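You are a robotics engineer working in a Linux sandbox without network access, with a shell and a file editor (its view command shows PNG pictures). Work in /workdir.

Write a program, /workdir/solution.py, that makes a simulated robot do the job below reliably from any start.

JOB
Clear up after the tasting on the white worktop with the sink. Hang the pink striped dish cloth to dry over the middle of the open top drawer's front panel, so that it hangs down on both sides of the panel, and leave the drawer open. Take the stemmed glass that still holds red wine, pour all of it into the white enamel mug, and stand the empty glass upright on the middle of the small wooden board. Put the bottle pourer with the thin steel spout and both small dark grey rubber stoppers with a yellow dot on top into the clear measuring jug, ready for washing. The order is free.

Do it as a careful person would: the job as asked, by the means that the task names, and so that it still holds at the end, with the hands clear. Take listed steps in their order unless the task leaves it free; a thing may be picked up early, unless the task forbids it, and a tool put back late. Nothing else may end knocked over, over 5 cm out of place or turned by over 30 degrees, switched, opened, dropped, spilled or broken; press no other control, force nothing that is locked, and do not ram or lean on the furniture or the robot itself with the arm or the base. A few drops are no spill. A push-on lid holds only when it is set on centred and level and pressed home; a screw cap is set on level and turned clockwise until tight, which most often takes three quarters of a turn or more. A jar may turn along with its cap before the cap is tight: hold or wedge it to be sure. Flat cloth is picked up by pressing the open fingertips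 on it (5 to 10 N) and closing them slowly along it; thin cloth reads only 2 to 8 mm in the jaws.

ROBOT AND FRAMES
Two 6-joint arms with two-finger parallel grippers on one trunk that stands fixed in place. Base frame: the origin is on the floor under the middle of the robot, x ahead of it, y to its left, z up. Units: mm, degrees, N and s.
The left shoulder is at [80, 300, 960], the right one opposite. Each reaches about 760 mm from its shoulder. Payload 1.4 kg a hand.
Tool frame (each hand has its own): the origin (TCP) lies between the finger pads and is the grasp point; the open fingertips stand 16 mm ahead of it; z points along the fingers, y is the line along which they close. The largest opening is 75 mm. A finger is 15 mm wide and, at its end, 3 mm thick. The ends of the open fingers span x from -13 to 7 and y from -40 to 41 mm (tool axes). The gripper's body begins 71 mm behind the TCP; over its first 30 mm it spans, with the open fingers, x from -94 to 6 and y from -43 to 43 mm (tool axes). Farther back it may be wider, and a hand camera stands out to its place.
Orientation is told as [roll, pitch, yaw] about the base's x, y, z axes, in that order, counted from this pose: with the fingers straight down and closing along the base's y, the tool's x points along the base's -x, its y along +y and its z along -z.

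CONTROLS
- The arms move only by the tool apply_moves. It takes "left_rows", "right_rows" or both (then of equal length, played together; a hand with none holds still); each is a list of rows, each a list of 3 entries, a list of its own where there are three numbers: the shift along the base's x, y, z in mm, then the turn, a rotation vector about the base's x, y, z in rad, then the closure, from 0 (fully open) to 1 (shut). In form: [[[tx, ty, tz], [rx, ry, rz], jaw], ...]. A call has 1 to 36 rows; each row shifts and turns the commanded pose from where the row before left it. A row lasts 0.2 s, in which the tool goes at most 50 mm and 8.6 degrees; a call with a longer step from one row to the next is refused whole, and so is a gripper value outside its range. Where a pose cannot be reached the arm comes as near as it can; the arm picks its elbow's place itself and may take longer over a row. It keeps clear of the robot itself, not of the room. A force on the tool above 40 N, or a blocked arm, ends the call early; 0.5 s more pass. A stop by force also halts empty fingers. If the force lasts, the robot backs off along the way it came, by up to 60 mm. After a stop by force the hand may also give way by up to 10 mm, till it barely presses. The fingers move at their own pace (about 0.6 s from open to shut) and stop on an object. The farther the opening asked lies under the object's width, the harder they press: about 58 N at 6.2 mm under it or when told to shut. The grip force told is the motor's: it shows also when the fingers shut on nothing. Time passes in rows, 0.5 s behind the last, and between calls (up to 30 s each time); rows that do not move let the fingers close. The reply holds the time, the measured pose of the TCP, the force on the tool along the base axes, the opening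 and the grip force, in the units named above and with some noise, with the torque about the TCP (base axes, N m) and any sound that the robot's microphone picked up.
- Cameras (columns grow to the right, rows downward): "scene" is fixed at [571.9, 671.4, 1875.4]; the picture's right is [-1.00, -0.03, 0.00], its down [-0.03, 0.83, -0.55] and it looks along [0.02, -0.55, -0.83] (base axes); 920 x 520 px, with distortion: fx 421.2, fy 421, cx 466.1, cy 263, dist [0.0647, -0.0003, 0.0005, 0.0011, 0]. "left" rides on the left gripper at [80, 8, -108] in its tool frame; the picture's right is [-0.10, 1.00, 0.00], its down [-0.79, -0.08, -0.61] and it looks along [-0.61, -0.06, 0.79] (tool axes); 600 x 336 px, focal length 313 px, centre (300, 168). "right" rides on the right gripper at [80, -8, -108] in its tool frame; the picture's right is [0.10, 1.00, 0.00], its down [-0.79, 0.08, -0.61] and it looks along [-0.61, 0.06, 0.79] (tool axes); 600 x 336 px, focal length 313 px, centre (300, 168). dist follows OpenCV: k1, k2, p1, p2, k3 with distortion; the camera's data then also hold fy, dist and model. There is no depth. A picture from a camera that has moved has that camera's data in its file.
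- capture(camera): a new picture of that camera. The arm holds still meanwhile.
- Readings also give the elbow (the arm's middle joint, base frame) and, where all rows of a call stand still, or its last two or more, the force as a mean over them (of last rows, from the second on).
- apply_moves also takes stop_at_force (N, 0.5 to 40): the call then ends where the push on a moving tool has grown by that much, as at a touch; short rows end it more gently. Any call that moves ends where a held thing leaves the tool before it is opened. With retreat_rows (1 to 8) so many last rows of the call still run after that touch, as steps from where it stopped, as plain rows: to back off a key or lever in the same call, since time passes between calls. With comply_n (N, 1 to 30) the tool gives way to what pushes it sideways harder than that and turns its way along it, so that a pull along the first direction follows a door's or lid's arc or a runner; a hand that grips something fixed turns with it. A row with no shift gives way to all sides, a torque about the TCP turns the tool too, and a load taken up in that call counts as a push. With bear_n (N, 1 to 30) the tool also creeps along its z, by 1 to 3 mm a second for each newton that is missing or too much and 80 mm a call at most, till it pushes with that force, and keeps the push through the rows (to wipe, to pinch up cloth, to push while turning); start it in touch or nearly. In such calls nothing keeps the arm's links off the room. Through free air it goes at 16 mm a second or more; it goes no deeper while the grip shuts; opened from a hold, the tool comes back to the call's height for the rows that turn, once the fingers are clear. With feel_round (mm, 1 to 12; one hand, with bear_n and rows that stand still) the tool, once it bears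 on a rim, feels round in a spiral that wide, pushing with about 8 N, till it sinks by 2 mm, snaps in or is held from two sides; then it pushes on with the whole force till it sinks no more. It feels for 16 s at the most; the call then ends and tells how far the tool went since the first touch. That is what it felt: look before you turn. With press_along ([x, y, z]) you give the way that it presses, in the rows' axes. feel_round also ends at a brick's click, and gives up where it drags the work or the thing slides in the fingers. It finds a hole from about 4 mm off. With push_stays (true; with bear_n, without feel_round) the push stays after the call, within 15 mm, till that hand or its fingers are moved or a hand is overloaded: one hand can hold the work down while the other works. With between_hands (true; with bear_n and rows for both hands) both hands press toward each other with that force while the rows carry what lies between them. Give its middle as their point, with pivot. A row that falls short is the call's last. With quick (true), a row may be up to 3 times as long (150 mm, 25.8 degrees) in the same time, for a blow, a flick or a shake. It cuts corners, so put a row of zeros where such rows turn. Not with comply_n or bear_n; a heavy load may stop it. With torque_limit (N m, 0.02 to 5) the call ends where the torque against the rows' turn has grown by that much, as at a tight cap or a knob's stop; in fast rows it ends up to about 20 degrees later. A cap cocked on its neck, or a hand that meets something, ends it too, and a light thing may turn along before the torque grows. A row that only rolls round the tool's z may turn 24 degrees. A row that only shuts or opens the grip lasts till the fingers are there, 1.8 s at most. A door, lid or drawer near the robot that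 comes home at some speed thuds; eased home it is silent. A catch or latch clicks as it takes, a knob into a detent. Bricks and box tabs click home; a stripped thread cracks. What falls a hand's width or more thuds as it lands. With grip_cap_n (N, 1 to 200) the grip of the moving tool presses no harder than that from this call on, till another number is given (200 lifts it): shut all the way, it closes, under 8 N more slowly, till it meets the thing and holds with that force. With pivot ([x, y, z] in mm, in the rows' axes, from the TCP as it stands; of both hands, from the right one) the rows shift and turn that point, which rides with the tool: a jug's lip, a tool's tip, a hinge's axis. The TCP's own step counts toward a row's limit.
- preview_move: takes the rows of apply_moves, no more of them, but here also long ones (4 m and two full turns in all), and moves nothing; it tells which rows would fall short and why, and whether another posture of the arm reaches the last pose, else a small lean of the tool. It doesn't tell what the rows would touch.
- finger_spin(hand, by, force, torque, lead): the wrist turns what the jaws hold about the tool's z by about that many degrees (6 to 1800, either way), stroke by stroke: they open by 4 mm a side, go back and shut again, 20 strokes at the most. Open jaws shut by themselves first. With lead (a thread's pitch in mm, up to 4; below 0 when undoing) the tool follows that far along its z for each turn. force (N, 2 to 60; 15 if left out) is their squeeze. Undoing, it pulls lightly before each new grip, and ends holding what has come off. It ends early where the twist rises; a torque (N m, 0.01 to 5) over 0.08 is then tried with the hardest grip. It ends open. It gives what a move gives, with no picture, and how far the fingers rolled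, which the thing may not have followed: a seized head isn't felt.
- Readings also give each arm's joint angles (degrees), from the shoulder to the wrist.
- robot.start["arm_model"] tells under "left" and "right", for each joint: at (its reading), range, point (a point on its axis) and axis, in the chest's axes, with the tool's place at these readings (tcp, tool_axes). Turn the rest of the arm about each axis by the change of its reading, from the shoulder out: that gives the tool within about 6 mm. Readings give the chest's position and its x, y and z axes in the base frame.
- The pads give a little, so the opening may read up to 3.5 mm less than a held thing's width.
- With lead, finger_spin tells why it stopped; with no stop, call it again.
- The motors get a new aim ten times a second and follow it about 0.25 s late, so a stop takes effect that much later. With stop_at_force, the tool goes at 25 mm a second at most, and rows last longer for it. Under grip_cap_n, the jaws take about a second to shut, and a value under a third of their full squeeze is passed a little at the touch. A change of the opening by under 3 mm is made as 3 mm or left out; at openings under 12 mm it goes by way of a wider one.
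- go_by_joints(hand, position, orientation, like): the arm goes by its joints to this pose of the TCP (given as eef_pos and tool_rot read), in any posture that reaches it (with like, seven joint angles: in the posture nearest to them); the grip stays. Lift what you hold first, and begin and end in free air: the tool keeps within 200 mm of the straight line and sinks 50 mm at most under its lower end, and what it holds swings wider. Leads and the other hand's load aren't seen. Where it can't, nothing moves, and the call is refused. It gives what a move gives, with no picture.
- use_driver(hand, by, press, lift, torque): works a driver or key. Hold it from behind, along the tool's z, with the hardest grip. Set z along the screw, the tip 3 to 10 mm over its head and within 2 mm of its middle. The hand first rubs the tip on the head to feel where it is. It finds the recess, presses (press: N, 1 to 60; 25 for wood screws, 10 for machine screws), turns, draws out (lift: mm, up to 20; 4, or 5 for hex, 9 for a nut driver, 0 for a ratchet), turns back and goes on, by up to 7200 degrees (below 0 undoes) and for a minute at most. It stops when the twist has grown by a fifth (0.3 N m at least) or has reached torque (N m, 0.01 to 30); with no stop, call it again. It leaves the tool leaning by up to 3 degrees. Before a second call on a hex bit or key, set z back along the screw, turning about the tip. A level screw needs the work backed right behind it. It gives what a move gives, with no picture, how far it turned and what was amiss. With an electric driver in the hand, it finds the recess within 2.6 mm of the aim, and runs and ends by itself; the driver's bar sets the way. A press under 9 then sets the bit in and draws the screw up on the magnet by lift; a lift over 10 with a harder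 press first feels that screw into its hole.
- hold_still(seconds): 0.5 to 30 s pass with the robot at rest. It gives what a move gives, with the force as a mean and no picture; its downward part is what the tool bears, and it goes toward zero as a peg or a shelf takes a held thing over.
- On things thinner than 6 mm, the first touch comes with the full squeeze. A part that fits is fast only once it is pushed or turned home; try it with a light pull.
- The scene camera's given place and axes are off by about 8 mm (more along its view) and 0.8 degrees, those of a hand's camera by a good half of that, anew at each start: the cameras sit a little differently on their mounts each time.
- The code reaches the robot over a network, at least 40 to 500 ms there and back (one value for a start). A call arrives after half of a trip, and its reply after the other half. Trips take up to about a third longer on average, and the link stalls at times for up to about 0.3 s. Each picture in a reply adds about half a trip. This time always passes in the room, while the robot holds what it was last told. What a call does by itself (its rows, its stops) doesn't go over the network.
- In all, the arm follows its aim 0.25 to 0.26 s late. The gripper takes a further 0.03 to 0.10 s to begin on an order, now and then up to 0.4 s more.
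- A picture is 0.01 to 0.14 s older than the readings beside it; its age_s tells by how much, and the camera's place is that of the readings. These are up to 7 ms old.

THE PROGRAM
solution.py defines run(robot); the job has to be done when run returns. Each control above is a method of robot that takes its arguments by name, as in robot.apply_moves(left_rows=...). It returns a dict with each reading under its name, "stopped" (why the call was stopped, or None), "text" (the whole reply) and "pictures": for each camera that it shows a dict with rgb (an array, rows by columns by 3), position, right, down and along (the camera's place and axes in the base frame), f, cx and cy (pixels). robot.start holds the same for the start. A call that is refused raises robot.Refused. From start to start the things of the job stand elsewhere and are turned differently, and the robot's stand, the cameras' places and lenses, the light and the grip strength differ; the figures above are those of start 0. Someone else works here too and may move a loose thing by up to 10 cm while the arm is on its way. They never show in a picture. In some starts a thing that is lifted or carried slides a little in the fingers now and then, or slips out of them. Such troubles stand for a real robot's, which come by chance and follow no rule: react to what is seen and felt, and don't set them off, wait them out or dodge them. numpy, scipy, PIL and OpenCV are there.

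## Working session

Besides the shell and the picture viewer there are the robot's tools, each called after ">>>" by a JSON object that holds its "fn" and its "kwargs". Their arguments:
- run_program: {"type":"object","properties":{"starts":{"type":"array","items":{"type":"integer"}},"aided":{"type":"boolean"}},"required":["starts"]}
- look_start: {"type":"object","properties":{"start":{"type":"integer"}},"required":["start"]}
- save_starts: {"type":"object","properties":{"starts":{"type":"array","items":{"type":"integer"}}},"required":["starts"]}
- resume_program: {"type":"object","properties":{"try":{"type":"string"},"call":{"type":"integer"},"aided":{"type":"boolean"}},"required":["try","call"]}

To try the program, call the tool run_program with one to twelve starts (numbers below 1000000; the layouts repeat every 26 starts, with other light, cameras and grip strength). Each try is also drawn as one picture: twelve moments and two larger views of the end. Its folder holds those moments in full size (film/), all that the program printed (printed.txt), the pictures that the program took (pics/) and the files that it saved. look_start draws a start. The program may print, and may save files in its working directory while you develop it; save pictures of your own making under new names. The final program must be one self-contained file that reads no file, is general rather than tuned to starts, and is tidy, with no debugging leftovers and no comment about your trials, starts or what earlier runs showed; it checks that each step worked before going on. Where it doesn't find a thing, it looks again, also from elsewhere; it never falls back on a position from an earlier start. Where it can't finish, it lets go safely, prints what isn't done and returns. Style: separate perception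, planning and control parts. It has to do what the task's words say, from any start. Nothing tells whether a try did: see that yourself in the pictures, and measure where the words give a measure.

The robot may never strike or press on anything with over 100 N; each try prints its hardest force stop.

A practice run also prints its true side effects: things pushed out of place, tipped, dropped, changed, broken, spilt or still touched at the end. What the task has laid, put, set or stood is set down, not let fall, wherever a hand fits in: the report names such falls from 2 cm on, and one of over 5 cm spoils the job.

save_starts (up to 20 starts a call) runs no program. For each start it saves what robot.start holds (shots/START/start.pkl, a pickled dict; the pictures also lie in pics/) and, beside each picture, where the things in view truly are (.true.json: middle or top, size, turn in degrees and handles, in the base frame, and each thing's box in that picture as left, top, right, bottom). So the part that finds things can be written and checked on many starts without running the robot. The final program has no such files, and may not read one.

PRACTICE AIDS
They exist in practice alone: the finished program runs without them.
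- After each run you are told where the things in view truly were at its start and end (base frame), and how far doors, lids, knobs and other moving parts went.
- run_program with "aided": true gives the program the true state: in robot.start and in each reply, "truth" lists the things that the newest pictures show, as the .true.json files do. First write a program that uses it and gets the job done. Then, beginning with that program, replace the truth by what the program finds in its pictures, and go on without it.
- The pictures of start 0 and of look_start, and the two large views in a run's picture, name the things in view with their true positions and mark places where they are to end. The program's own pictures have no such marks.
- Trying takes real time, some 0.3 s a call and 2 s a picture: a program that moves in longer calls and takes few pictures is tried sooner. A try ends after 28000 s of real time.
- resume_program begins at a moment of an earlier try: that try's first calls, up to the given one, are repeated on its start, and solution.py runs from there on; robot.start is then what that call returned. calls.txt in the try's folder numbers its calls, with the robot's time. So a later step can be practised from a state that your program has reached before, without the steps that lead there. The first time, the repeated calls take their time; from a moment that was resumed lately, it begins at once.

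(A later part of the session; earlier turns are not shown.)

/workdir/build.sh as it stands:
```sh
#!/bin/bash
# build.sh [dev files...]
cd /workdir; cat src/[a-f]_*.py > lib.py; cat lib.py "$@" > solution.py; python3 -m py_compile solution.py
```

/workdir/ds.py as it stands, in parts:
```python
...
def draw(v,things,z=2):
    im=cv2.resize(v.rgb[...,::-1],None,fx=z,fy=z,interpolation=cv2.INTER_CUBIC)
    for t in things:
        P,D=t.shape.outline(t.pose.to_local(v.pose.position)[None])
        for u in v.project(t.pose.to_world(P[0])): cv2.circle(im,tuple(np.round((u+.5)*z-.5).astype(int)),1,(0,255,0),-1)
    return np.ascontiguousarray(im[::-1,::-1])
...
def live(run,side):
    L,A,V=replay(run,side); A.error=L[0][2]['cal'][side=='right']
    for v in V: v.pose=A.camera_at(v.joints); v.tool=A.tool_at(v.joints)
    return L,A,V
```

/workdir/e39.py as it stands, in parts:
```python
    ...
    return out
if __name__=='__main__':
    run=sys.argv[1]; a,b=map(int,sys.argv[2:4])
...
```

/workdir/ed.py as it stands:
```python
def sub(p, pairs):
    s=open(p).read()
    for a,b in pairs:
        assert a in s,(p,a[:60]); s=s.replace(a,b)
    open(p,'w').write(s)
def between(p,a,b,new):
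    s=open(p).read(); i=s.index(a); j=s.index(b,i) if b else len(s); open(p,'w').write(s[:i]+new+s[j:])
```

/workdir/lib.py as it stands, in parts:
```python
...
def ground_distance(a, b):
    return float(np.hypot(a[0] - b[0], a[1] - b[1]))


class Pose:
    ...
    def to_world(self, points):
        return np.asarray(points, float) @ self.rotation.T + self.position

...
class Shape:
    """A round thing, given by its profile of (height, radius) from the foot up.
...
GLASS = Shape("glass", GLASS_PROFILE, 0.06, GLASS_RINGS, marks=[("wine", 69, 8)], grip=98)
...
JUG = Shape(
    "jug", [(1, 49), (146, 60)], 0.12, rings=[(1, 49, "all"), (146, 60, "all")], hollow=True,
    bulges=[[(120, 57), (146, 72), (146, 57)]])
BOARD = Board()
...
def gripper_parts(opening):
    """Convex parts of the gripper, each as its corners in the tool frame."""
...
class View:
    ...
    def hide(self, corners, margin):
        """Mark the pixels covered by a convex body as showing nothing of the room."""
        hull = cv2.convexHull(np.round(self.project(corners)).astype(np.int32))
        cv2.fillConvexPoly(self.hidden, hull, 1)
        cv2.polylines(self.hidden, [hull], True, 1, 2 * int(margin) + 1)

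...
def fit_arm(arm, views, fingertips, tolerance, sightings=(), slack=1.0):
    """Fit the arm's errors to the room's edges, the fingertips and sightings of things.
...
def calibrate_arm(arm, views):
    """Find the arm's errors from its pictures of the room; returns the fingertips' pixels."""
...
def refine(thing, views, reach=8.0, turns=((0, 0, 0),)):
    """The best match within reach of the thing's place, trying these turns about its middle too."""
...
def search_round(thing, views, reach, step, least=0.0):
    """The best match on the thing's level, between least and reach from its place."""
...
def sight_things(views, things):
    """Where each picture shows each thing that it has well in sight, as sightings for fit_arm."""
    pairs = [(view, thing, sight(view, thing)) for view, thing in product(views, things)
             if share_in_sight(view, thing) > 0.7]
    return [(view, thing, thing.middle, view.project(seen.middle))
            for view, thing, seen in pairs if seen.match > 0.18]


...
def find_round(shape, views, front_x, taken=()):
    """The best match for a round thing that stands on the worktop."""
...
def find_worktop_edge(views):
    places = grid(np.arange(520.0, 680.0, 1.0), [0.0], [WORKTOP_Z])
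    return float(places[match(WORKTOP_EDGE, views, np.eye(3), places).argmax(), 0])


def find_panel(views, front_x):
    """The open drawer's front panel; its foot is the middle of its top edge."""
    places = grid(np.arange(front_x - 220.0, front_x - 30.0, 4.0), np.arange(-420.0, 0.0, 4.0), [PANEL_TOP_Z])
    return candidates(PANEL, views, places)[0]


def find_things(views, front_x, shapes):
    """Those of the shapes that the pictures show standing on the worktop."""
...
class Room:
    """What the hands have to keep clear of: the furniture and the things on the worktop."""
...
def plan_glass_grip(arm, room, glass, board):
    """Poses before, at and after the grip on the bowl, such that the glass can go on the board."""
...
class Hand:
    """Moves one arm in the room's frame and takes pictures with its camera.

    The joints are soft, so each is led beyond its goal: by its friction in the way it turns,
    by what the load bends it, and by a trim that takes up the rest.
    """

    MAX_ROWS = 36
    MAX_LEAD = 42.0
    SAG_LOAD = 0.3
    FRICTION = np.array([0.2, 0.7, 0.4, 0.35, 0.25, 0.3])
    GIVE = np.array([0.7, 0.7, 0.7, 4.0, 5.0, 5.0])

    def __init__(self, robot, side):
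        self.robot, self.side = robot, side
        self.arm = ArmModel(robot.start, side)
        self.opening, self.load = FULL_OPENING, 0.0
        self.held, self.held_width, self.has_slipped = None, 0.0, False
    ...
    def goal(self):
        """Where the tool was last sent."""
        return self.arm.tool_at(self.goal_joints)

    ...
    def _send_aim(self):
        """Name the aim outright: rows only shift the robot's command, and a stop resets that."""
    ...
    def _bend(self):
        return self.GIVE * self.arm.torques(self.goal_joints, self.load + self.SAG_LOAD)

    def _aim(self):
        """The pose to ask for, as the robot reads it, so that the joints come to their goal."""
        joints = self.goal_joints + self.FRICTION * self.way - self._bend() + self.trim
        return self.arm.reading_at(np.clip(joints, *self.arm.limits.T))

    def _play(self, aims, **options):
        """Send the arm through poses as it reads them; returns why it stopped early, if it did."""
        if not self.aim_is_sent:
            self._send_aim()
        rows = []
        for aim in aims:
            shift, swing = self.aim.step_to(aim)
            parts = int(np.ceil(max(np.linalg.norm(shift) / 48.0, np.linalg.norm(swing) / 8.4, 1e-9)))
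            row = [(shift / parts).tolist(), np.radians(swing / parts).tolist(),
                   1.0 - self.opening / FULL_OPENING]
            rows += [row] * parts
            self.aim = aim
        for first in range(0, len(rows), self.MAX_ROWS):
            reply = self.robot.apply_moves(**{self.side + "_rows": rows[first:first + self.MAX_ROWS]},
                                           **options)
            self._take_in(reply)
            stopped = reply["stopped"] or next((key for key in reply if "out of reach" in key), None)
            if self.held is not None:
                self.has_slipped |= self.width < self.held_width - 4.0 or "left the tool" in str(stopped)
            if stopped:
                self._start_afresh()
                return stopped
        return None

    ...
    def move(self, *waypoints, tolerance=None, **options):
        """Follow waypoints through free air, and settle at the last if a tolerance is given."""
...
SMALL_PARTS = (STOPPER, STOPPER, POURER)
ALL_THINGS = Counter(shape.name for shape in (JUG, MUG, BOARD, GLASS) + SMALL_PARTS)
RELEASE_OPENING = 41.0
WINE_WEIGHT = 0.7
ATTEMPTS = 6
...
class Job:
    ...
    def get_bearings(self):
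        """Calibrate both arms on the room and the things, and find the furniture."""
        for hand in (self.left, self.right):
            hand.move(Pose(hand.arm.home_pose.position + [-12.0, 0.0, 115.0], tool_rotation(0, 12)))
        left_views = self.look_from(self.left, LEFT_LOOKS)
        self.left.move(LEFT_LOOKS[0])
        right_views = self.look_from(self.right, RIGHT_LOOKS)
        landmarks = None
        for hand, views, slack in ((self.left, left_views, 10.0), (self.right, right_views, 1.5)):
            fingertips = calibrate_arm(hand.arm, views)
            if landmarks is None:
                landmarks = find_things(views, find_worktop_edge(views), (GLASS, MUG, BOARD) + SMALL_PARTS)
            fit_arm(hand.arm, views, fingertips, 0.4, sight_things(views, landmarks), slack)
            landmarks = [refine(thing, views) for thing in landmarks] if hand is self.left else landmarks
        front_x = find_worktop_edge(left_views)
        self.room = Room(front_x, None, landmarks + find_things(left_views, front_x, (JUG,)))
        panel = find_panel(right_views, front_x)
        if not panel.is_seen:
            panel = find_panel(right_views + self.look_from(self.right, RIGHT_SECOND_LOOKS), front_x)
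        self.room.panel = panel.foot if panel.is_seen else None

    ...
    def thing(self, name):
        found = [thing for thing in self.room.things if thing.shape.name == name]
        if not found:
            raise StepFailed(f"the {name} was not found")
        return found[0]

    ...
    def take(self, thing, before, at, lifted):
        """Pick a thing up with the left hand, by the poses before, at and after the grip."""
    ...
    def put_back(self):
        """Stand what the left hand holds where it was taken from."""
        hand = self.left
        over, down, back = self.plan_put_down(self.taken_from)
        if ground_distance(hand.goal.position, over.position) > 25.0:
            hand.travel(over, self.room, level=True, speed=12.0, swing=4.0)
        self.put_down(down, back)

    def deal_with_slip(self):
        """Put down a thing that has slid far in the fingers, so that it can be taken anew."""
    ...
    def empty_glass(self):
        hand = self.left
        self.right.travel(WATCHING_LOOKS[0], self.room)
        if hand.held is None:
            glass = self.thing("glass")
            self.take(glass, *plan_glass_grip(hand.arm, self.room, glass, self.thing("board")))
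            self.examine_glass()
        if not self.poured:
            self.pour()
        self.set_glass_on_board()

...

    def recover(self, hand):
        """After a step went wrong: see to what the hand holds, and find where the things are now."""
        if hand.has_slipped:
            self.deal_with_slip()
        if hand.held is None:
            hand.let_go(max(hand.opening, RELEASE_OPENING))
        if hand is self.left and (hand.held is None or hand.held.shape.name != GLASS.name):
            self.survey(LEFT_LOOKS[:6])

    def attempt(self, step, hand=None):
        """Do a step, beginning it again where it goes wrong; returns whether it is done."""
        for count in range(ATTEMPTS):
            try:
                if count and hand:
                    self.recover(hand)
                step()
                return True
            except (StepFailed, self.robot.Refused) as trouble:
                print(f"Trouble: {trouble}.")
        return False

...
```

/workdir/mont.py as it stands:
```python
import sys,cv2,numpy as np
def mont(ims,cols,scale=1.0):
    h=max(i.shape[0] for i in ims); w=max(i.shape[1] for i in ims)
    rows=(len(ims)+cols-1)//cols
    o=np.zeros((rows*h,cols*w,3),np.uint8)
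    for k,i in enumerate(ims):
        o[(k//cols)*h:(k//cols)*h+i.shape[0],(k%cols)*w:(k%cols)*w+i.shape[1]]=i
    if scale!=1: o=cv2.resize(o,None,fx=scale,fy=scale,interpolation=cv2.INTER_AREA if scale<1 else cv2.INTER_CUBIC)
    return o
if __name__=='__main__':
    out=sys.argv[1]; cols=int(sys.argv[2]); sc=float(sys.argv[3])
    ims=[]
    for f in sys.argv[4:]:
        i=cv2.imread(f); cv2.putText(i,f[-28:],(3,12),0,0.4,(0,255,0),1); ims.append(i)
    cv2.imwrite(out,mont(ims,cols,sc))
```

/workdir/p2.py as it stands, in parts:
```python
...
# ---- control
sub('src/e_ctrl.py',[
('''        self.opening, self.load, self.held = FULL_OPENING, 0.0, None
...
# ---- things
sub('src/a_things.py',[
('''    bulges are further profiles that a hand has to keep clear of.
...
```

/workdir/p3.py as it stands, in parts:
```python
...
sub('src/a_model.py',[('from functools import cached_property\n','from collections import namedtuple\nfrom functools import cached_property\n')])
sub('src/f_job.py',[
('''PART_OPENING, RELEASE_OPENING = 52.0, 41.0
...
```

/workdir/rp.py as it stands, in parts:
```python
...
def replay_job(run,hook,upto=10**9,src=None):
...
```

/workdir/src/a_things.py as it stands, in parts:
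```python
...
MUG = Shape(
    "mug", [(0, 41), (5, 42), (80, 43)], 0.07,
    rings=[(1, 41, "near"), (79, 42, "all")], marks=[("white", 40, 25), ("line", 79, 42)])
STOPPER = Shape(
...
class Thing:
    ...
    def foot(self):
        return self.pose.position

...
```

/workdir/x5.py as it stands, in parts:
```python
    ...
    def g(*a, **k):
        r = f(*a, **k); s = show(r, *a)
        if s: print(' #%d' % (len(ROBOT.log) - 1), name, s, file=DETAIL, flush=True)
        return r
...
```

```bash
cd /workdir && python3 - <<'EOF'
from ed import *
sub('src/a_things.py', [('''"mug", [(0, 41), (5, 42), (80, 43)], 0.07,
    rings=[(1, 41, "near"), (79, 42, "all")], marks=[("white", 40, 25), ("line", 79, 42)])''',
'''"mug", [(0, 38.5), (5, 39.5), (76, 41), (80, 43)], 0.08, flanks=(4, 74),
    rings=[(1, 39.5, "near"), (78, 40.5, "all")], marks=[("white", 40, 25), ("line", 76, 39)])''')])
EOF
./build.sh; cat > e45.py <<'EOF'
from ds import *
import os
for run in sys.argv[1:]:
    if not os.path.exists(run+'/log.pkl'): continue
    L,A,V=live(run,'left'); D=[l for l in open(run+'/detail.txt')]
    fx=float([l for l in D if 'get_bearings' in l][0].split()[2])
    S=[int(l.split()[0][1:]) for l in D if ' survey ' in l]
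    print(run[-3:],end=' ')
    for W in [V[:7]]+[[v for v in V if v.call<=c][-4:] for c in (S[-3],S[-1])]:
        m=find_round(MUG,W,fx); f=find_round(MUG,W,fx,[m]); print(m.foot[:2].round(),f'{m.match:.2f} false',f.foot[:2].round(),f'{f.match:.2f}',end=' | ')
    R=live(run,'right')[2]; C=[int(l.split()[0][1:]) for l in D if 'is_in_place mug' in l]
    if C:
        v=[v for v in R if v.call<=C[0]][-1]; m=find_round(MUG,V[:7],fx); print(f'watch {refine(m,[v]).match:.2f} vs {search_round(m,[v],120.,3.,14.).match:.2f}',end='')
    print(flush=True)
EOF
python3 e45.py runs/024_* runs/021_* runs/023_*
```

```text
310 [766. 192.] 0.20 false [790. 269.] 0.05 | [765. 192.] 0.17 false [787. 270.] 0.05 | [765. 192.] 0.18 false [787. 270.] 0.05 | 
311 [769. 191.] 0.19 false [795. 267.] 0.04 | [769. 191.] 0.30 false [796. 266.] 0.07 | [769. 191.] 0.32 false [796. 266.] 0.07 | watch 0.16 vs 0.13
312 [768. 191.] 0.19 false [705. 201.] 0.03 | [769. 190.] 0.32 false [795. 266.] 0.06 | [768. 191.] 0.33 false [788. 268.] 0.05 | watch 0.10 vs 0.08
313 [767. 191.] 0.21 false [797. 267.] 0.05 | [766. 191.] 0.34 false [755. 264.] 0.05 | [768. 191.] 0.35 false [795. 267.] 0.08 | watch 0.10 vs 0.09
314 [771. 189.] 0.17 false [799. 265.] 0.04 | [769. 189.] 0.32 false [796. 266.] 0.07 | [768. 189.] 0.33 false [795. 266.] 0.06 | watch 0.17 vs 0.13
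315 [770. 191.] 0.15 false [821.  59.] 0.03 | [770. 191.] 0.23 false [823. 118.] 0.05 | [769. 191.] 0.25 false [823. 118.] 0.06 | watch 0.11 vs 0.10
316 [774. 189.] 0.18 false [802. 265.] 0.04 | [774. 189.] 0.32 false [802. 265.] 0.06 | [774. 188.] 0.34 false [799. 265.] 0.06 | watch 0.15 vs 0.11
317 [768. 191.] 0.22 false [702. 204.] 0.04 | [767. 191.] 0.29 false [789. 269.] 0.06 | [765. 192.] 0.30 false [789. 269.] 0.07 | watch 0.10 vs 0.08
300 [772. 191.] 0.17 false [707. 199.] 0.04 | [767. 192.] 0.28 false [793. 269.] 0.06 | [768. 192.] 0.28 false [751. 268.] 0.06 | watch 0.09 vs 0.07
301 [774. 190.] 0.20 false [799. 267.] 0.04 | [773. 190.] 0.30 false [796. 268.] 0.04 | [773. 190.] 0.30 false [768. 270.] 0.04 | watch 0.16 vs 0.13
302 [767. 193.] 0.19 false [794. 268.] 0.04 | [768. 192.] 0.32 false [792. 269.] 0.07 | [769. 192.] 0.33 false [757. 266.] 0.07 | watch 0.15 vs 0.11
303 [770. 191.] 0.16 false [800. 267.] 0.04 | [768. 191.] 0.28 false [700. 219.] 0.04 | [768. 191.] 0.29 false [745. 266.] 0.04 | watch 0.16 vs 0.13
304 [765. 191.] 0.20 false [794. 267.] 0.04 | [766. 191.] 0.29 false [793. 267.] 0.08 | [764. 191.] 0.32 false [789. 268.] 0.07 | watch 0.09 vs 0.08
305 [769. 191.] 0.20 false [796. 267.] 0.04 | [768. 191.] 0.32 false [707. 216.] 0.04 | [766. 191.] 0.33 false [691. 206.] 0.04 | watch 0.14 vs 0.10
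306 [768. 189.] 0.26 false [797. 265.] 0.04 | [767. 189.] 0.33 false [792. 266.] 0.06 | [770. 188.] 0.32 false [793. 266.] 0.07 | watch 0.10 vs 0.08
307 [773. 141.] 0.16 false [805. 215.] 0.04 | [771. 142.] 0.23 false [799. 218.] 0.04 | [771. 142.] 0.23 false [801. 217.] 0.04 | watch 0.09 vs 0.07
308 [772. 191.] 0.16 false [833. 251.] 0.04 | [770. 191.] 0.33 false [796. 268.] 0.06 | [771. 191.] 0.30 false [798. 267.] 0.06 | watch 0.17 vs 0.12
309 [766. 189.] 0.17 false [787. 267.] 0.03 | [767. 189.] 0.32 false [794. 265.] 0.08 | [765. 189.] 0.33 false [789. 265.] 0.07 | watch 0.16 vs 0.13
230 [769. 192.] 0.15 false [799. 267.] 0.03 | [767. 192.] 0.23 false [748. 266.] 0.06 | [768. 192.] 0.24 false [751. 265.] 0.05 | watch 0.14 vs 0.10
231 [767. 189.] 0.16 false [699. 190.] 0.03 | [768. 190.] 0.33 false [792. 267.] 0.07 | [767. 190.] 0.33 false [791. 267.] 0.06 | watch 0.17 vs 0.12
233 [770. 190.] 0.18 false [799. 266.] 0.04 | [769. 191.] 0.34 false [699. 204.] 0.04 | [769. 191.] 0.32 false [743. 267.] 0.06 | watch 0.10 vs 0.09
234 [770. 191.] 0.23 false [796. 268.] 0.04 | [770. 190.] 0.31 false [708. 202.] 0.05 | [769. 191.] 0.32 false [754. 267.] 0.05 | watch 0.11 vs 0.10
235 [770. 191.] 0.17 false [799. 266.] 0.03 | [769. 190.] 0.29 false [797. 266.] 0.08 | [769. 190.] 0.32 false [756. 264.] 0.05 | watch 0.09 vs 0.08
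305 [769. 191.] 0.19 false [799. 266.] 0.04 | [770. 190.] 0.29 false [746. 267.] 0.04 | [769. 191.] 0.31 false [793. 268.] 0.06 | watch 0.10 vs 0.08
```

```bash
cd /workdir && cat > e46.py <<'EOF'
from ds import *
import os
OLD=Shape("mug", [(0, 41), (5, 42), (80, 43)], 0.07, rings=[(1, 41, "near"), (79, 42, "all")], marks=[("white", 40, 25), ("line", 79, 42)])
def mk(lz,lr): return Shape("mug", [(0, 38.5), (5, 39.5), (76, 41), (80, 43)], 0.08, flanks=(4, 74), rings=[(1, 39.5, "near"), (78, 40.5, "all")], marks=[("white", 40, 25), ("line", lz, lr)])
ims=[]
for run in sys.argv[1:]:
    if not os.path.exists(run+'/log.pkl'): continue
    L,A,V=live(run,'left'); D=[l for l in open(run+'/detail.txt')]
    fx=float([l for l in D if 'get_bearings' in l][0].split()[2])
    R=live(run,'right')[2]; C=[int(l.split()[0][1:]) for l in D if 'is_in_place mug' in l]
    if not C: continue
    v=[v for v in R if v.call<=C[0]][-1]; lv=[w for w in V if w.call<=C[0]][-1]
    for part in gripper_parts(lv.width): v.hide(lv.tool.to_world(part),3)
    print(run[-3:],[l.split()[-1] for l in D if 'is_in_place mug' in l],end=' ')
    for sh in (OLD,MUG,mk(78,41)):
        m=find_round(sh,V[:7],fx); f=search_round(m,[v],120.,3.,14.); g=search_round(m,[v],120.,3.,25.)
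        print(f'{m.match:.2f} watch {refine(m,[v]).match:.2f} vs {f.match:.2f} at {ground_distance(f.foot,m.foot):.0f}, {g.match:.2f}',end=' | ')
    print(flush=True); ims.append(draw(v,[m],1))
cv2.imwrite('v/a.png',mont(ims[:6],2))
EOF
python3 e46.py runs/024_* runs/021_*
```

```text
311 ['True'] 0.15 watch 0.14 vs 0.14 at 15, 0.11 | 0.19 watch 0.16 vs 0.13 at 15, 0.11 | 0.18 watch 0.16 vs 0.13 at 17, 0.11 | 
312 ['True'] 0.12 watch 0.09 vs 0.08 at 17, 0.06 | 0.19 watch 0.10 vs 0.08 at 15, 0.07 | 0.16 watch 0.10 vs 0.09 at 17, 0.07 | 
313 ['True'] 0.15 watch 0.09 vs 0.08 at 15, 0.07 | 0.21 watch 0.10 vs 0.09 at 15, 0.07 | 0.20 watch 0.10 vs 0.09 at 124, 0.09 | 
314 ['True'] 0.15 watch 0.15 vs 0.14 at 15, 0.12 | 0.17 watch 0.17 vs 0.13 at 15, 0.11 | 0.18 watch 0.17 vs 0.13 at 15, 0.11 | 
315 ['True', 'True', 'True', 'True'] 0.12 watch 0.09 vs 0.08 at 17, 0.07 | 0.15 watch 0.11 vs 0.10 at 17, 0.08 | 0.16 watch 0.11 vs 0.09 at 17, 0.07 | 
316 ['True'] 0.14 watch 0.14 vs 0.12 at 17, 0.10 | 0.18 watch 0.15 vs 0.11 at 16, 0.11 | 0.16 watch 0.15 vs 0.12 at 17, 0.11 | 
317 ['True'] 0.19 watch 0.10 vs 0.09 at 15, 0.08 | 0.22 watch 0.10 vs 0.08 at 15, 0.07 | 0.22 watch 0.10 vs 0.08 at 15, 0.07 | 
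300 ['True'] 0.13 watch 0.09 vs 0.08 at 15, 0.06 | 0.17 watch 0.09 vs 0.07 at 15, 0.06 | 0.17 watch 0.09 vs 0.07 at 17, 0.06 | 
301 ['True'] 0.15 watch 0.14 vs 0.13 at 15, 0.08 | 0.20 watch 0.16 vs 0.13 at 16, 0.11 | 0.17 watch 0.16 vs 0.14 at 15, 0.09 | 
302 ['True'] 0.13 watch 0.13 vs 0.12 at 15, 0.09 | 0.19 watch 0.15 vs 0.11 at 15, 0.09 | 0.19 watch 0.15 vs 0.11 at 15, 0.10 | 
303 ['True'] 0.13 watch 0.15 vs 0.14 at 15, 0.10 | 0.16 watch 0.16 vs 0.13 at 15, 0.10 | 0.16 watch 0.16 vs 0.12 at 17, 0.10 | 
304 ['True'] 0.14 watch 0.09 vs 0.08 at 15, 0.07 | 0.20 watch 0.09 vs 0.08 at 15, 0.07 | 0.21 watch 0.09 vs 0.08 at 15, 0.07 | 
305 ['True'] 0.15 watch 0.12 vs 0.12 at 15, 0.09 | 0.20 watch 0.14 vs 0.10 at 15, 0.09 | 0.19 watch 0.14 vs 0.10 at 15, 0.09 | 
306 ['True'] 0.16 watch 0.11 vs 0.10 at 15, 0.06 | 0.26 watch 0.10 vs 0.08 at 68, 0.08 | 0.23 watch 0.10 vs 0.08 at 17, 0.06 | 
307 ['True'] 0.11 watch 0.10 vs 0.09 at 15, 0.07 | 0.16 watch 0.09 vs 0.07 at 15, 0.07 | 0.15 watch 0.11 vs 0.10 at 15, 0.07 | 
308 ['True'] 0.13 watch 0.15 vs 0.13 at 15, 0.10 | 0.16 watch 0.17 vs 0.12 at 15, 0.10 | 0.16 watch 0.17 vs 0.13 at 15, 0.09 | 
309 ['True'] 0.13 watch 0.15 vs 0.14 at 15, 0.10 | 0.17 watch 0.16 vs 0.13 at 15, 0.12 | 0.16 watch 0.16 vs 0.13 at 15, 0.12 | 
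```

View /workdir/v/a.png

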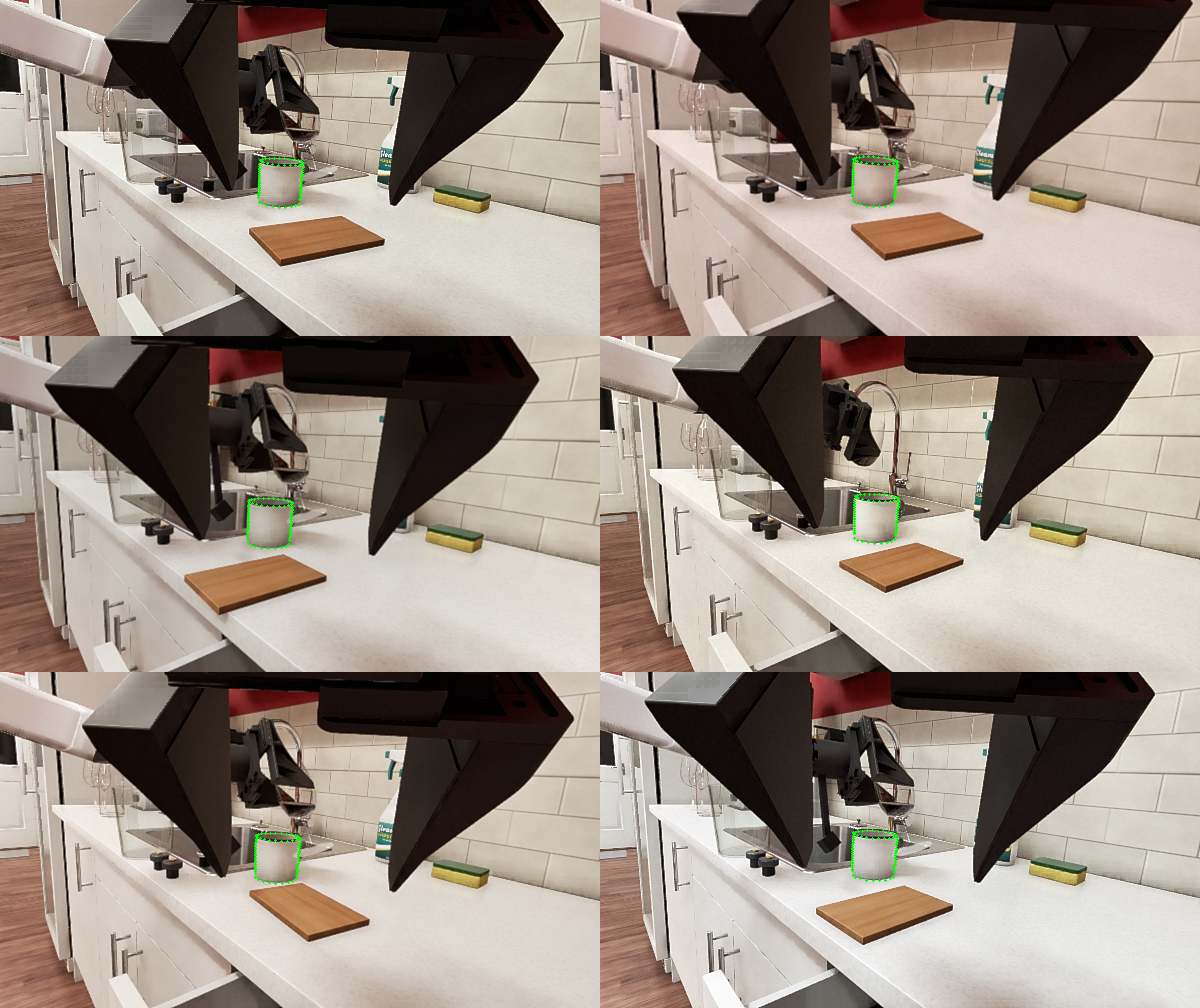

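```bash
cd /workdir && python3 - <<'EOF'
from ed import *
sub('src/a_things.py', [("(80, 43)], 0.08, flanks","(80, 43)], 0.06, flanks")])
between('src/f_job.py', "        landmarks = None\n", "        panel = find_panel(right_views, front_x)\n",
'''        fingertips = calibrate_arm(self.left.arm, left_views)
        rough = find_things(left_views, find_worktop_edge(left_views), LANDMARKS)
        fit_arm(self.left.arm, left_views, fingertips, 0.4, sight_things(left_views, rough), 10.0)
        front_x = find_worktop_edge(left_views)
        landmarks = find_things(left_views, front_x, LANDMARKS)
        fingertips = calibrate_arm(self.right.arm, right_views)
        fit_arm(self.right.arm, right_views, fingertips, 0.4, sight_things(right_views, landmarks), 1.5)
        self.room = Room(front_x, None, landmarks + find_things(left_views, front_x, (JUG,)))
''')
sub('src/f_job.py', [
('''ALL_THINGS = Counter(shape.name for shape in (JUG, MUG, BOARD, GLASS) + SMALL_PARTS)
''','''LANDMARKS = (GLASS, MUG, BOARD) + SMALL_PARTS
ALL_THINGS = Counter(shape.name for shape in LANDMARKS + (JUG,))
'''),
('''        if hand.held is None:
            glass = self.thing("glass")
            self.take(glass, *plan_glass_grip(hand.arm, self.room, glass, self.thing("board")))
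''','''        if hand.held is None:
            glass, board, _ = map(self.thing, ("glass", "board", "mug"))
            self.take(glass, *plan_glass_grip(hand.arm, self.room, glass, board))
'''),
('''    def recover(self, hand):
        """After a step went wrong: see to what the hand holds, and find where the things are now."""
        if hand.has_slipped:
            self.deal_with_slip()
''','''    def recover(self, hand, afresh):
        """After a step went wrong: see to what the hand holds, and find where the things are now."""
        if hand.has_slipped:
            self.deal_with_slip()
        elif afresh and hand.held is not None:
            self.put_back()
'''),
("self.recover(hand)\n","self.recover(hand, afresh=count == ATTEMPTS // 2)\n"),
])
sub('src/e_ctrl.py', [
('''    by what the load bends it, and by a trim that takes up the rest.
''','''    by what the load bends it, and by a trim that takes up the rest. An arm that rests far behind
    its aim counts as blocked, so a long lead is eased off at the end of a move.
'''),
('''    MAX_LEAD = 42.0
''','''    MAX_LEAD, MAX_RESTING_LEAD = 42.0, 62.0
'''),
('''    def _aim(self):
''','''    def _aim(self, friction=FRICTION):
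'''),
("joints = self.goal_joints + self.FRICTION * self.way - self._bend() + self.trim","joints = self.goal_joints + friction * self.way - self._bend() + self.trim"),
('''            self._send_aim()
        rows = []
''','''            self._send_aim()
        if np.linalg.norm(aims[-1].position - self.goal.position) > self.MAX_RESTING_LEAD:
            aims = aims + [self._aim(friction=0.0)]
        rows = []
'''),
])
EOF
cp lib.py lib_old.py; ./build.sh src/dev_log.py x5.py; cat rp.py | head -60
```

```text
"""Replay a run's own solution.py against its log; hook(J, index) is called after each call."""
import pickle,sys,os,numpy as np
np.set_printoptions(precision=1,suppress=True,linewidth=190)
class Done(BaseException): pass
class Fake:
    class Refused(Exception): pass
    def __init__(s,L,hook,upto): s.L=L; s.i=0; s.start=L[0][2]; s.hook=hook; s.upto=upto
    def __getattr__(s,name):
        def call(**k):
            s.i+=1
            if s.i>s.upto or s.i>=len(s.L): raise Done
            n,kk,r=s.L[s.i]; assert n==name,(s.i,n,name)
            s.hook(s.i,name,k,r); return r
        return call
def replay_job(run,hook,upto=10**9,src=None):
    L=pickle.load(open(run+'/log.pkl','rb')); G={}
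    s=open(src or run+'/solution.py').read(); s=s.split('import pickle, time')[0]
    exec(s,G); box=[]
    F=Fake(L,lambda i,n,k,r:hook(box[0],G,i,n,k,r),upto); box.append(G['Job'](F))
    try: print(box[0].run())
    except Done: pass
    return box[0],G
```

```bash
cd /workdir && cat > e47.py <<'EOF'
from rp import *
import glob
from multiprocessing import Pool
def one(run):
    out=run[-3:]+' '
    for src in ('lib_old.py','lib.py'):
        J,G=replay_job(run,lambda *a:None,upto=29,src=src)
        dy=-50 if int(run[-3:])%26 in (6,11,21) else 0
        T={'glass':[(650,200)],'mug':[(769,190)],'stopper':[(610,280),(610,340)],'pourer':[(687,310)],'jug':[(629,460)]}
        E=[]
        for t in J.room.things:
            if t.shape.name in T:
                e=min((t.foot[:2]-np.array(p)-[0,dy] for p in T[t.shape.name]),key=np.linalg.norm); E.append(f'{t.shape.name[:2]}{e[0]:+.0f}{e[1]:+.0f}')
        out+=f'{J.room.front_x:.0f} {np.round(J.room.panel[:2]-[472,-209+dy])} '+' '.join(E)+'\n    '
    return out.rstrip()
if __name__=='__main__':
    import os
    runs=[r for r in sys.argv[1:] if os.path.exists(r+'/log.pkl')]
    with Pool(2) as p:
        for o in p.imap(one,runs): print(o,flush=True)
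EOF
OMP_NUM_THREADS=1 timeout 560 python3 e47.py runs/024_* runs/021_*
```

```text
310 576 [-1.  0.] gl-2+2 mu-2+2 st-2+0 st-2+1 po-4+1 ju-3+0
    576 [-1.  0.] gl-2+1 mu-2+2 st-2+0 st-2+1 po-4+1 ju-3+0
311 578 [0. 1.] gl+1+0 mu+1+0 st+2-1 st+1+0 po+1+0 ju+1-1
    578 [0. 1.] gl+1+0 mu+2+0 st+2-1 st+1+0 po+1+0 ju+1-1
312 577 [ 1. -0.] gl-1+1 mu-0+1 st+1+0 st+0+0 po+0+0 ju-2-1
    577 [0. 0.] gl-0+1 mu-0+1 st+1+0 st+0+0 po-0+0 ju-2-1
313 578 [ 0. -3.] gl-1+1 mu-1+1 st+1+0 st-1+0 po-1+0 ju+1+0
    578 [-1. -2.] gl-1+1 mu-1+1 st+1+0 st-1+0 po-0+1 ju+1+0
314 580 [ 1. -2.] gl+2-1 mu+2-1 st+3-1 st+2-1 po+3-1 ju-0-2
    580 [ 1. -2.] gl+2-1 mu+2-1 st+3-1 st+2-1 po+3-1 ju-0-2
315 579 [0. 0.] gl+1+0 mu+3+0 st+2-1 st+2-1 po+1-1 ju+3+0
    579 [0. 0.] gl+1+0 mu+2+0 st+2-1 st+2-1 po+1-1 ju+3+0
316 580 [ 3. -3.] gl+4-1 mu+4-1 st+3-1 st+3-1 po+4-1 ju+3-0
    580 [ 3. -3.] gl+4-1 mu+5-1 st+4-1 st+3-1 po+3-1 ju+3-0
317 577 [0. 1.] gl-1+1 mu-1+1 st-0+1 st-0+1 po-0+1 ju+0+0
    577 [-0.  1.] gl-1+1 mu-2+1 st-1+1 st+0+1 po-1+1 ju+0+0multiprocessing.pool.RemoteTraceback: 
"""
Traceback (most recent call last):
  File "/workdir/e47.py", line 7, in one
    J,G=replay_job(run,lambda *a:None,upto=29,src=src)
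        ~~~~~~~~~~^^^^^^^^^^^^^^^^^^^^^^^^^^^^^^^^^^^^
  File "/workdir/rp.py", line 20, in replay_job
    try: print(box[0].run())
               ~~~~~~~~~~^^
  File "<string>", line 1752, in run
  File "<string>", line 1734, in attempt
  File "<string>", line 1434, in get_bearings
  File "<string>", line 1323, in move
  File "<string>", line 1299, in follow
  File "<string>", line 1264, in _play
  File "<string>", line 1241, in _send_aim
  File "/workdir/rp.py", line 12, in call
    n,kk,r=s.L[s.i]; assert n==name,(s.i,n,name)
                            ^^^^^^^
AssertionError: (1, 'apply_moves', 'go_by_joints')
"""

The above exception was the direct cause of the following exception:

Traceback (most recent call last):
  File "/workdir/e47.py", line 20, in <module>
    for o in p.imap(one,runs): print(o,flush=True)
             ~~~~~~^^^^^^^^^^
AssertionError: (1, 'apply_moves', 'go_by_joints')
```

>>> {"fn": "run_program", "kwargs": {"starts": [315,310,335,319]}}

```text
start 315: the program ran to its end; ended at 385 s after 187 calls; force stops 0; side effects: none; picture: runs/025_start315/film.png
truly, at the start (base frame, mm): dish cloth middle [721.0, -199.0, 911.0], its own corners [[563.0, -354.0, 907.0], [865.0, -357.0, 911.0], [873.0, -53.0, 911.0], [571.0, -51.0, 910.0]], 100% lying open; used tasting glass middle [650.0, 200.0, 986.0], turned 0.0 degrees; enamel mug middle [785.0, 190.0, 950.0], turned 0.0 degrees; wooden box lid middle [705.0, 46.0, 915.0], turned 80.0 degrees; vacuum stopper middle [610.0, 280.0, 927.0], turned 0.0 degrees; measuring jug middle [626.0, 475.0, 984.0], turned 90.0 degrees; vacuum stopper middle [610.0, 340.0, 927.0], turned 0.0 degrees; bottle pourer middle [687.0, 310.0, 948.0], turned 0.0 degrees; top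 drawer middle [674.0, -209.0, 787.0], slid to 150.0 (shut 0.0, open 475.0); opened wine bottle middle [245.0, -665.0, 1030.0], turned 180.0 degrees
truly, at the end (base frame, mm): dish cloth middle [463.0, -209.0, 820.0], its own corners [[428.0, -353.0, 729.0], [534.0, -297.0, 768.0], [526.0, -155.0, 768.0], [415.0, -81.0, 759.0]], 29% lying open; used tasting glass middle [704.0, 45.0, 996.0], turned -13.0 degrees; enamel mug middle [785.0, 190.0, 950.0], turned 0.0 degrees; wooden box lid middle [705.0, 46.0, 915.0], turned 80.0 degrees; vacuum stopper middle [639.0, 464.0, 933.0], turned 5.0 degrees; measuring jug middle [626.0, 475.0, 984.0], turned 90.0 degrees; vacuum stopper middle [637.0, 430.0, 934.0], turned -82.0 degrees; bottle pourer middle [604.0, 456.0, 950.0], turned -24.0 degrees; opened wine bottle middle [245.0, -665.0, 1030.0], turned 180.0 degrees; top drawer middle [674.0, -209.0, 787.0], slid to 150.0 (shut 0.0, open 475.0)
truly, parts that move: top drawer slides from 0 (shut) to 475 (open) mm: 150 at the start, 150 to 150 on the way, 150 at the end; kettle switch turns from 0 (shut) to 14 (open) degrees: 0 at the start, 0 to 0 on the way, 0 at the end; spray bottle trigger turns from 0 (shut) to 20 (open) degrees: -0 at the start, -0 to -0 on the way, -0 at the end; tap spout turns from 0 (shut) to 60 (open) degrees: 0 at the start, 0 to 0 on the way, 0 at the end
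  [stopped] 70 stopped in row 10 (left hand): the arm was blocked; the commanded pose is now the measured one
Trouble: the left hand was stopped: stopped in row 10 (left hand): the arm was blocked; the commanded pose is now the measured one.
  [note] 130 heard: thud
The job is done.

start 310: the program ran to its end; ended at 361 s after 181 calls; force stops 0; side effects: none; picture: runs/025_start310/film.png
truly, at the start (base frame, mm): dish cloth middle [721.0, -199.0, 911.0], its own corners [[563.0, -354.0, 907.0], [865.0, -357.0, 911.0], [873.0, -53.0, 911.0], [571.0, -51.0, 910.0]], 100% lying open; used tasting glass middle [650.0, 200.0, 986.0], turned 0.0 degrees; enamel mug middle [785.0, 190.0, 950.0], turned 0.0 degrees; wooden box lid middle [688.0, 25.0, 915.0], turned -2.0 degrees; vacuum stopper middle [610.0, 280.0, 927.0], turned 0.0 degrees; measuring jug middle [626.0, 475.0, 984.0], turned 90.0 degrees; vacuum stopper middle [610.0, 340.0, 927.0], turned 0.0 degrees; bottle pourer middle [687.0, 310.0, 948.0], turned 0.0 degrees; top drawer middle [674.0, -209.0, 787.0], slid to 150.0 (shut 0.0, open 475.0); opened wine bottle middle [355.0, -665.0, 1030.0], turned 180.0 degrees; opened wine bottle middle [245.0, -665.0, 1030.0], turned 180.0 degrees
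truly, at the end (base frame, mm): dish cloth middle [462.0, -226.0, 818.0], its own corners [[421.0, -319.0, 712.0], [499.0, -328.0, 776.0], [543.0, -176.0, 768.0], [421.0, -91.0, 753.0]], 26% lying open; used tasting glass middle [706.0, 20.0, 996.0], turned -13.0 degrees; enamel mug middle [785.0, 190.0, 950.0], turned 0.0 degrees; wooden box lid middle [688.0, 25.0, 915.0], turned -2.0 degrees; vacuum stopper middle [633.0, 465.0, 934.0], turned 4.0 degrees; measuring jug middle [626.0, 475.0, 984.0], turned 90.0 degrees; vacuum stopper middle [648.0, 436.0, 935.0], turned 88.0 degrees; bottle pourer middle [609.0, 478.0, 980.0], turned 23.0 degrees; opened wine bottle middle [355.0, -665.0, 1030.0], turned 180.0 degrees; opened wine bottle middle [245.0, -665.0, 1030.0], turned 180.0 degrees; top drawer middle [674.0, -209.0, 787.0], slid to 150.0 (shut 0.0, open 475.0)
truly, parts that move: top drawer slides from 0 (shut) to 475 (open) mm: 150 at the start, 150 to 150 on the way, 150 at the end; kettle switch turns from 0 (shut) to 14 (open) degrees: 0 at the start, 0 to 0 on the way, 0 at the end; second drawer slides from 0 (shut) to 475 (open) mm: 0 at the start, 0 to 0 on the way, 0 at the end; spray bottle trigger turns from 0 (shut) to 20 (open) degrees: -0 at the start, -0 to -0 on the way, -0 at the end; tap spout turns from 0 (shut) to 60 (open) degrees: 0 at the start, 0 to 0 on the way, 0 at the end
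  [note] 124 heard: thud
The job is done.

start 335: the program ran to its end; ended at 388 s after 186 calls; force stops 0; side effects: none; picture: runs/025_start335/film.png
truly, at the start (base frame, mm): dish cloth middle [721.0, -199.0, 911.0], its own corners [[563.0, -354.0, 907.0], [865.0, -357.0, 911.0], [873.0, -53.0, 911.0], [571.0, -51.0, 910.0]], 100% lying open; used tasting glass middle [650.0, 200.0, 986.0], turned 0.0 degrees; enamel mug middle [785.0, 190.0, 950.0], turned 0.0 degrees; wooden box lid middle [636.0, 53.0, 915.0], turned -74.0 degrees; vacuum stopper middle [610.0, 280.0, 927.0], turned 0.0 degrees; measuring jug middle [626.0, 475.0, 984.0], turned 90.0 degrees; vacuum stopper middle [610.0, 340.0, 927.0], turned 0.0 degrees; bottle pourer middle [687.0, 310.0, 948.0], turned 0.0 degrees; top drawer middle [674.0, -209.0, 787.0], slid to 150.0 (shut 0.0, open 475.0); opened wine bottle middle [355.0, -665.0, 1030.0], turned 180.0 degrees; opened wine bottle middle [245.0, -665.0, 1030.0], turned 180.0 degrees
truly, at the end (base frame, mm): dish cloth middle [458.0, -213.0, 817.0], its own corners [[419.0, -338.0, 710.0], [515.0, -329.0, 778.0], [518.0, -108.0, 768.0], [396.0, -91.0, 775.0]], 31% lying open; used tasting glass middle [637.0, 50.0, 996.0], turned -22.0 degrees; enamel mug middle [785.0, 190.0, 950.0], turned 0.0 degrees; wooden box lid middle [636.0, 53.0, 915.0], turned -74.0 degrees; vacuum stopper middle [651.0, 467.0, 932.0], turned 86.0 degrees; measuring jug middle [626.0, 475.0, 984.0], turned 90.0 degrees; vacuum stopper middle [614.0, 484.0, 931.0], turned 29.0 degrees; bottle pourer middle [616.0, 431.0, 934.0], turned 41.0 degrees; opened wine bottle middle [355.0, -665.0, 1030.0], turned 180.0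 degrees; opened wine bottle middle [245.0, -665.0, 1030.0], turned 180.0 degrees; top drawer middle [674.0, -209.0, 787.0], slid to 150.0 (shut 0.0, open 475.0)
truly, parts that move: top drawer slides from 0 (shut) to 475 (open) mm: 150 at the start, 150 to 150 on the way, 150 at the end; kettle switch turns from 0 (shut) to 14 (open) degrees: 0 at the start, 0 to 0 on the way, 0 at the end; second drawer slides from 0 (shut) to 475 (open) mm: 0 at the start, 0 to 0 on the way, 0 at the end; spray bottle trigger turns from 0 (shut) to 20 (open) degrees: -0 at the start, -0 to -0 on the way, -0 at the end; tap spout turns from 0 (shut) to 60 (open) degrees: 0 at the start, 0 to 0 on the way, 0 at the end; tap lever turns from 0 (shut) to 40 (open) degrees: 0 at the start, 0 to 0 on the way, 0 at the end
  [note] 126 heard: thud
The job is done.

start 319: the program ran to its end; ended at 403 s after 172 calls; force stops 0; side effects: none; picture: runs/025_start319/film.png
truly, at the start (base frame, mm): dish cloth middle [721.0, -199.0, 911.0], its own corners [[563.0, -354.0, 907.0], [865.0, -357.0, 911.0], [873.0, -53.0, 911.0], [571.0, -51.0, 910.0]], 100% lying open; used tasting glass middle [650.0, 200.0, 986.0], turned 0.0 degrees; enamel mug middle [785.0, 190.0, 950.0], turned 0.0 degrees; wooden box lid middle [704.0, 34.0, 915.0], turned -20.0 degrees; vacuum stopper middle [610.0, 280.0, 927.0], turned 0.0 degrees; measuring jug middle [626.0, 475.0, 984.0], turned 90.0 degrees; vacuum stopper middle [610.0, 340.0, 927.0], turned 0.0 degrees; bottle pourer middle [687.0, 310.0, 948.0], turned 0.0 degrees; top drawer middle [674.0, -209.0, 787.0], slid to 150.0 (shut 0.0, open 475.0); opened wine bottle middle [355.0, -665.0, 1030.0], turned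 180.0 degrees; opened wine bottle middle [245.0, -665.0, 1030.0], turned 180.0 degrees
truly, at the end (base frame, mm): dish cloth middle [461.0, -210.0, 816.0], its own corners [[424.0, -343.0, 718.0], [515.0, -316.0, 768.0], [532.0, -113.0, 768.0], [443.0, -134.0, 744.0]], 31% lying open; used tasting glass middle [704.0, 31.0, 996.0], turned -18.0 degrees; enamel mug middle [785.0, 190.0, 950.0], turned 0.0 degrees; wooden box lid middle [704.0, 34.0, 915.0], turned -20.0 degrees; vacuum stopper middle [650.0, 443.0, 932.0], turned -39.0 degrees; measuring jug middle [626.0, 474.0, 984.0], turned 90.0 degrees; vacuum stopper middle [619.0, 483.0, 933.0], turned 2.0 degrees; bottle pourer middle [605.0, 437.0, 950.0], turned 46.0 degrees; opened wine bottle middle [355.0, -665.0, 1030.0], turned 180.0 degrees; opened wine bottle middle [245.0, -665.0, 1030.0], turned 180.0 degrees; top drawer middle [674.0, -209.0, 787.0], slid to 150.0 (shut 0.0, open 475.0)
truly, parts that move: top drawer slides from 0 (shut) to 475 (open) mm: 150 at the start, 150 to 150 on the way, 150 at the end; kettle switch turns from 0 (shut) to 14 (open) degrees: 0 at the start, 0 to 0 on the way, 0 at the end; spray bottle trigger turns from 0 (shut) to 20 (open) degrees: -0 at the start, -0 to -0 on the way, -0 at the end; tap spout turns from 0 (shut) to 60 (open) degrees: 0 at the start, 0 to 0 on the way, 0 at the end
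  [note] 116 heard: thud
The job is done.
```

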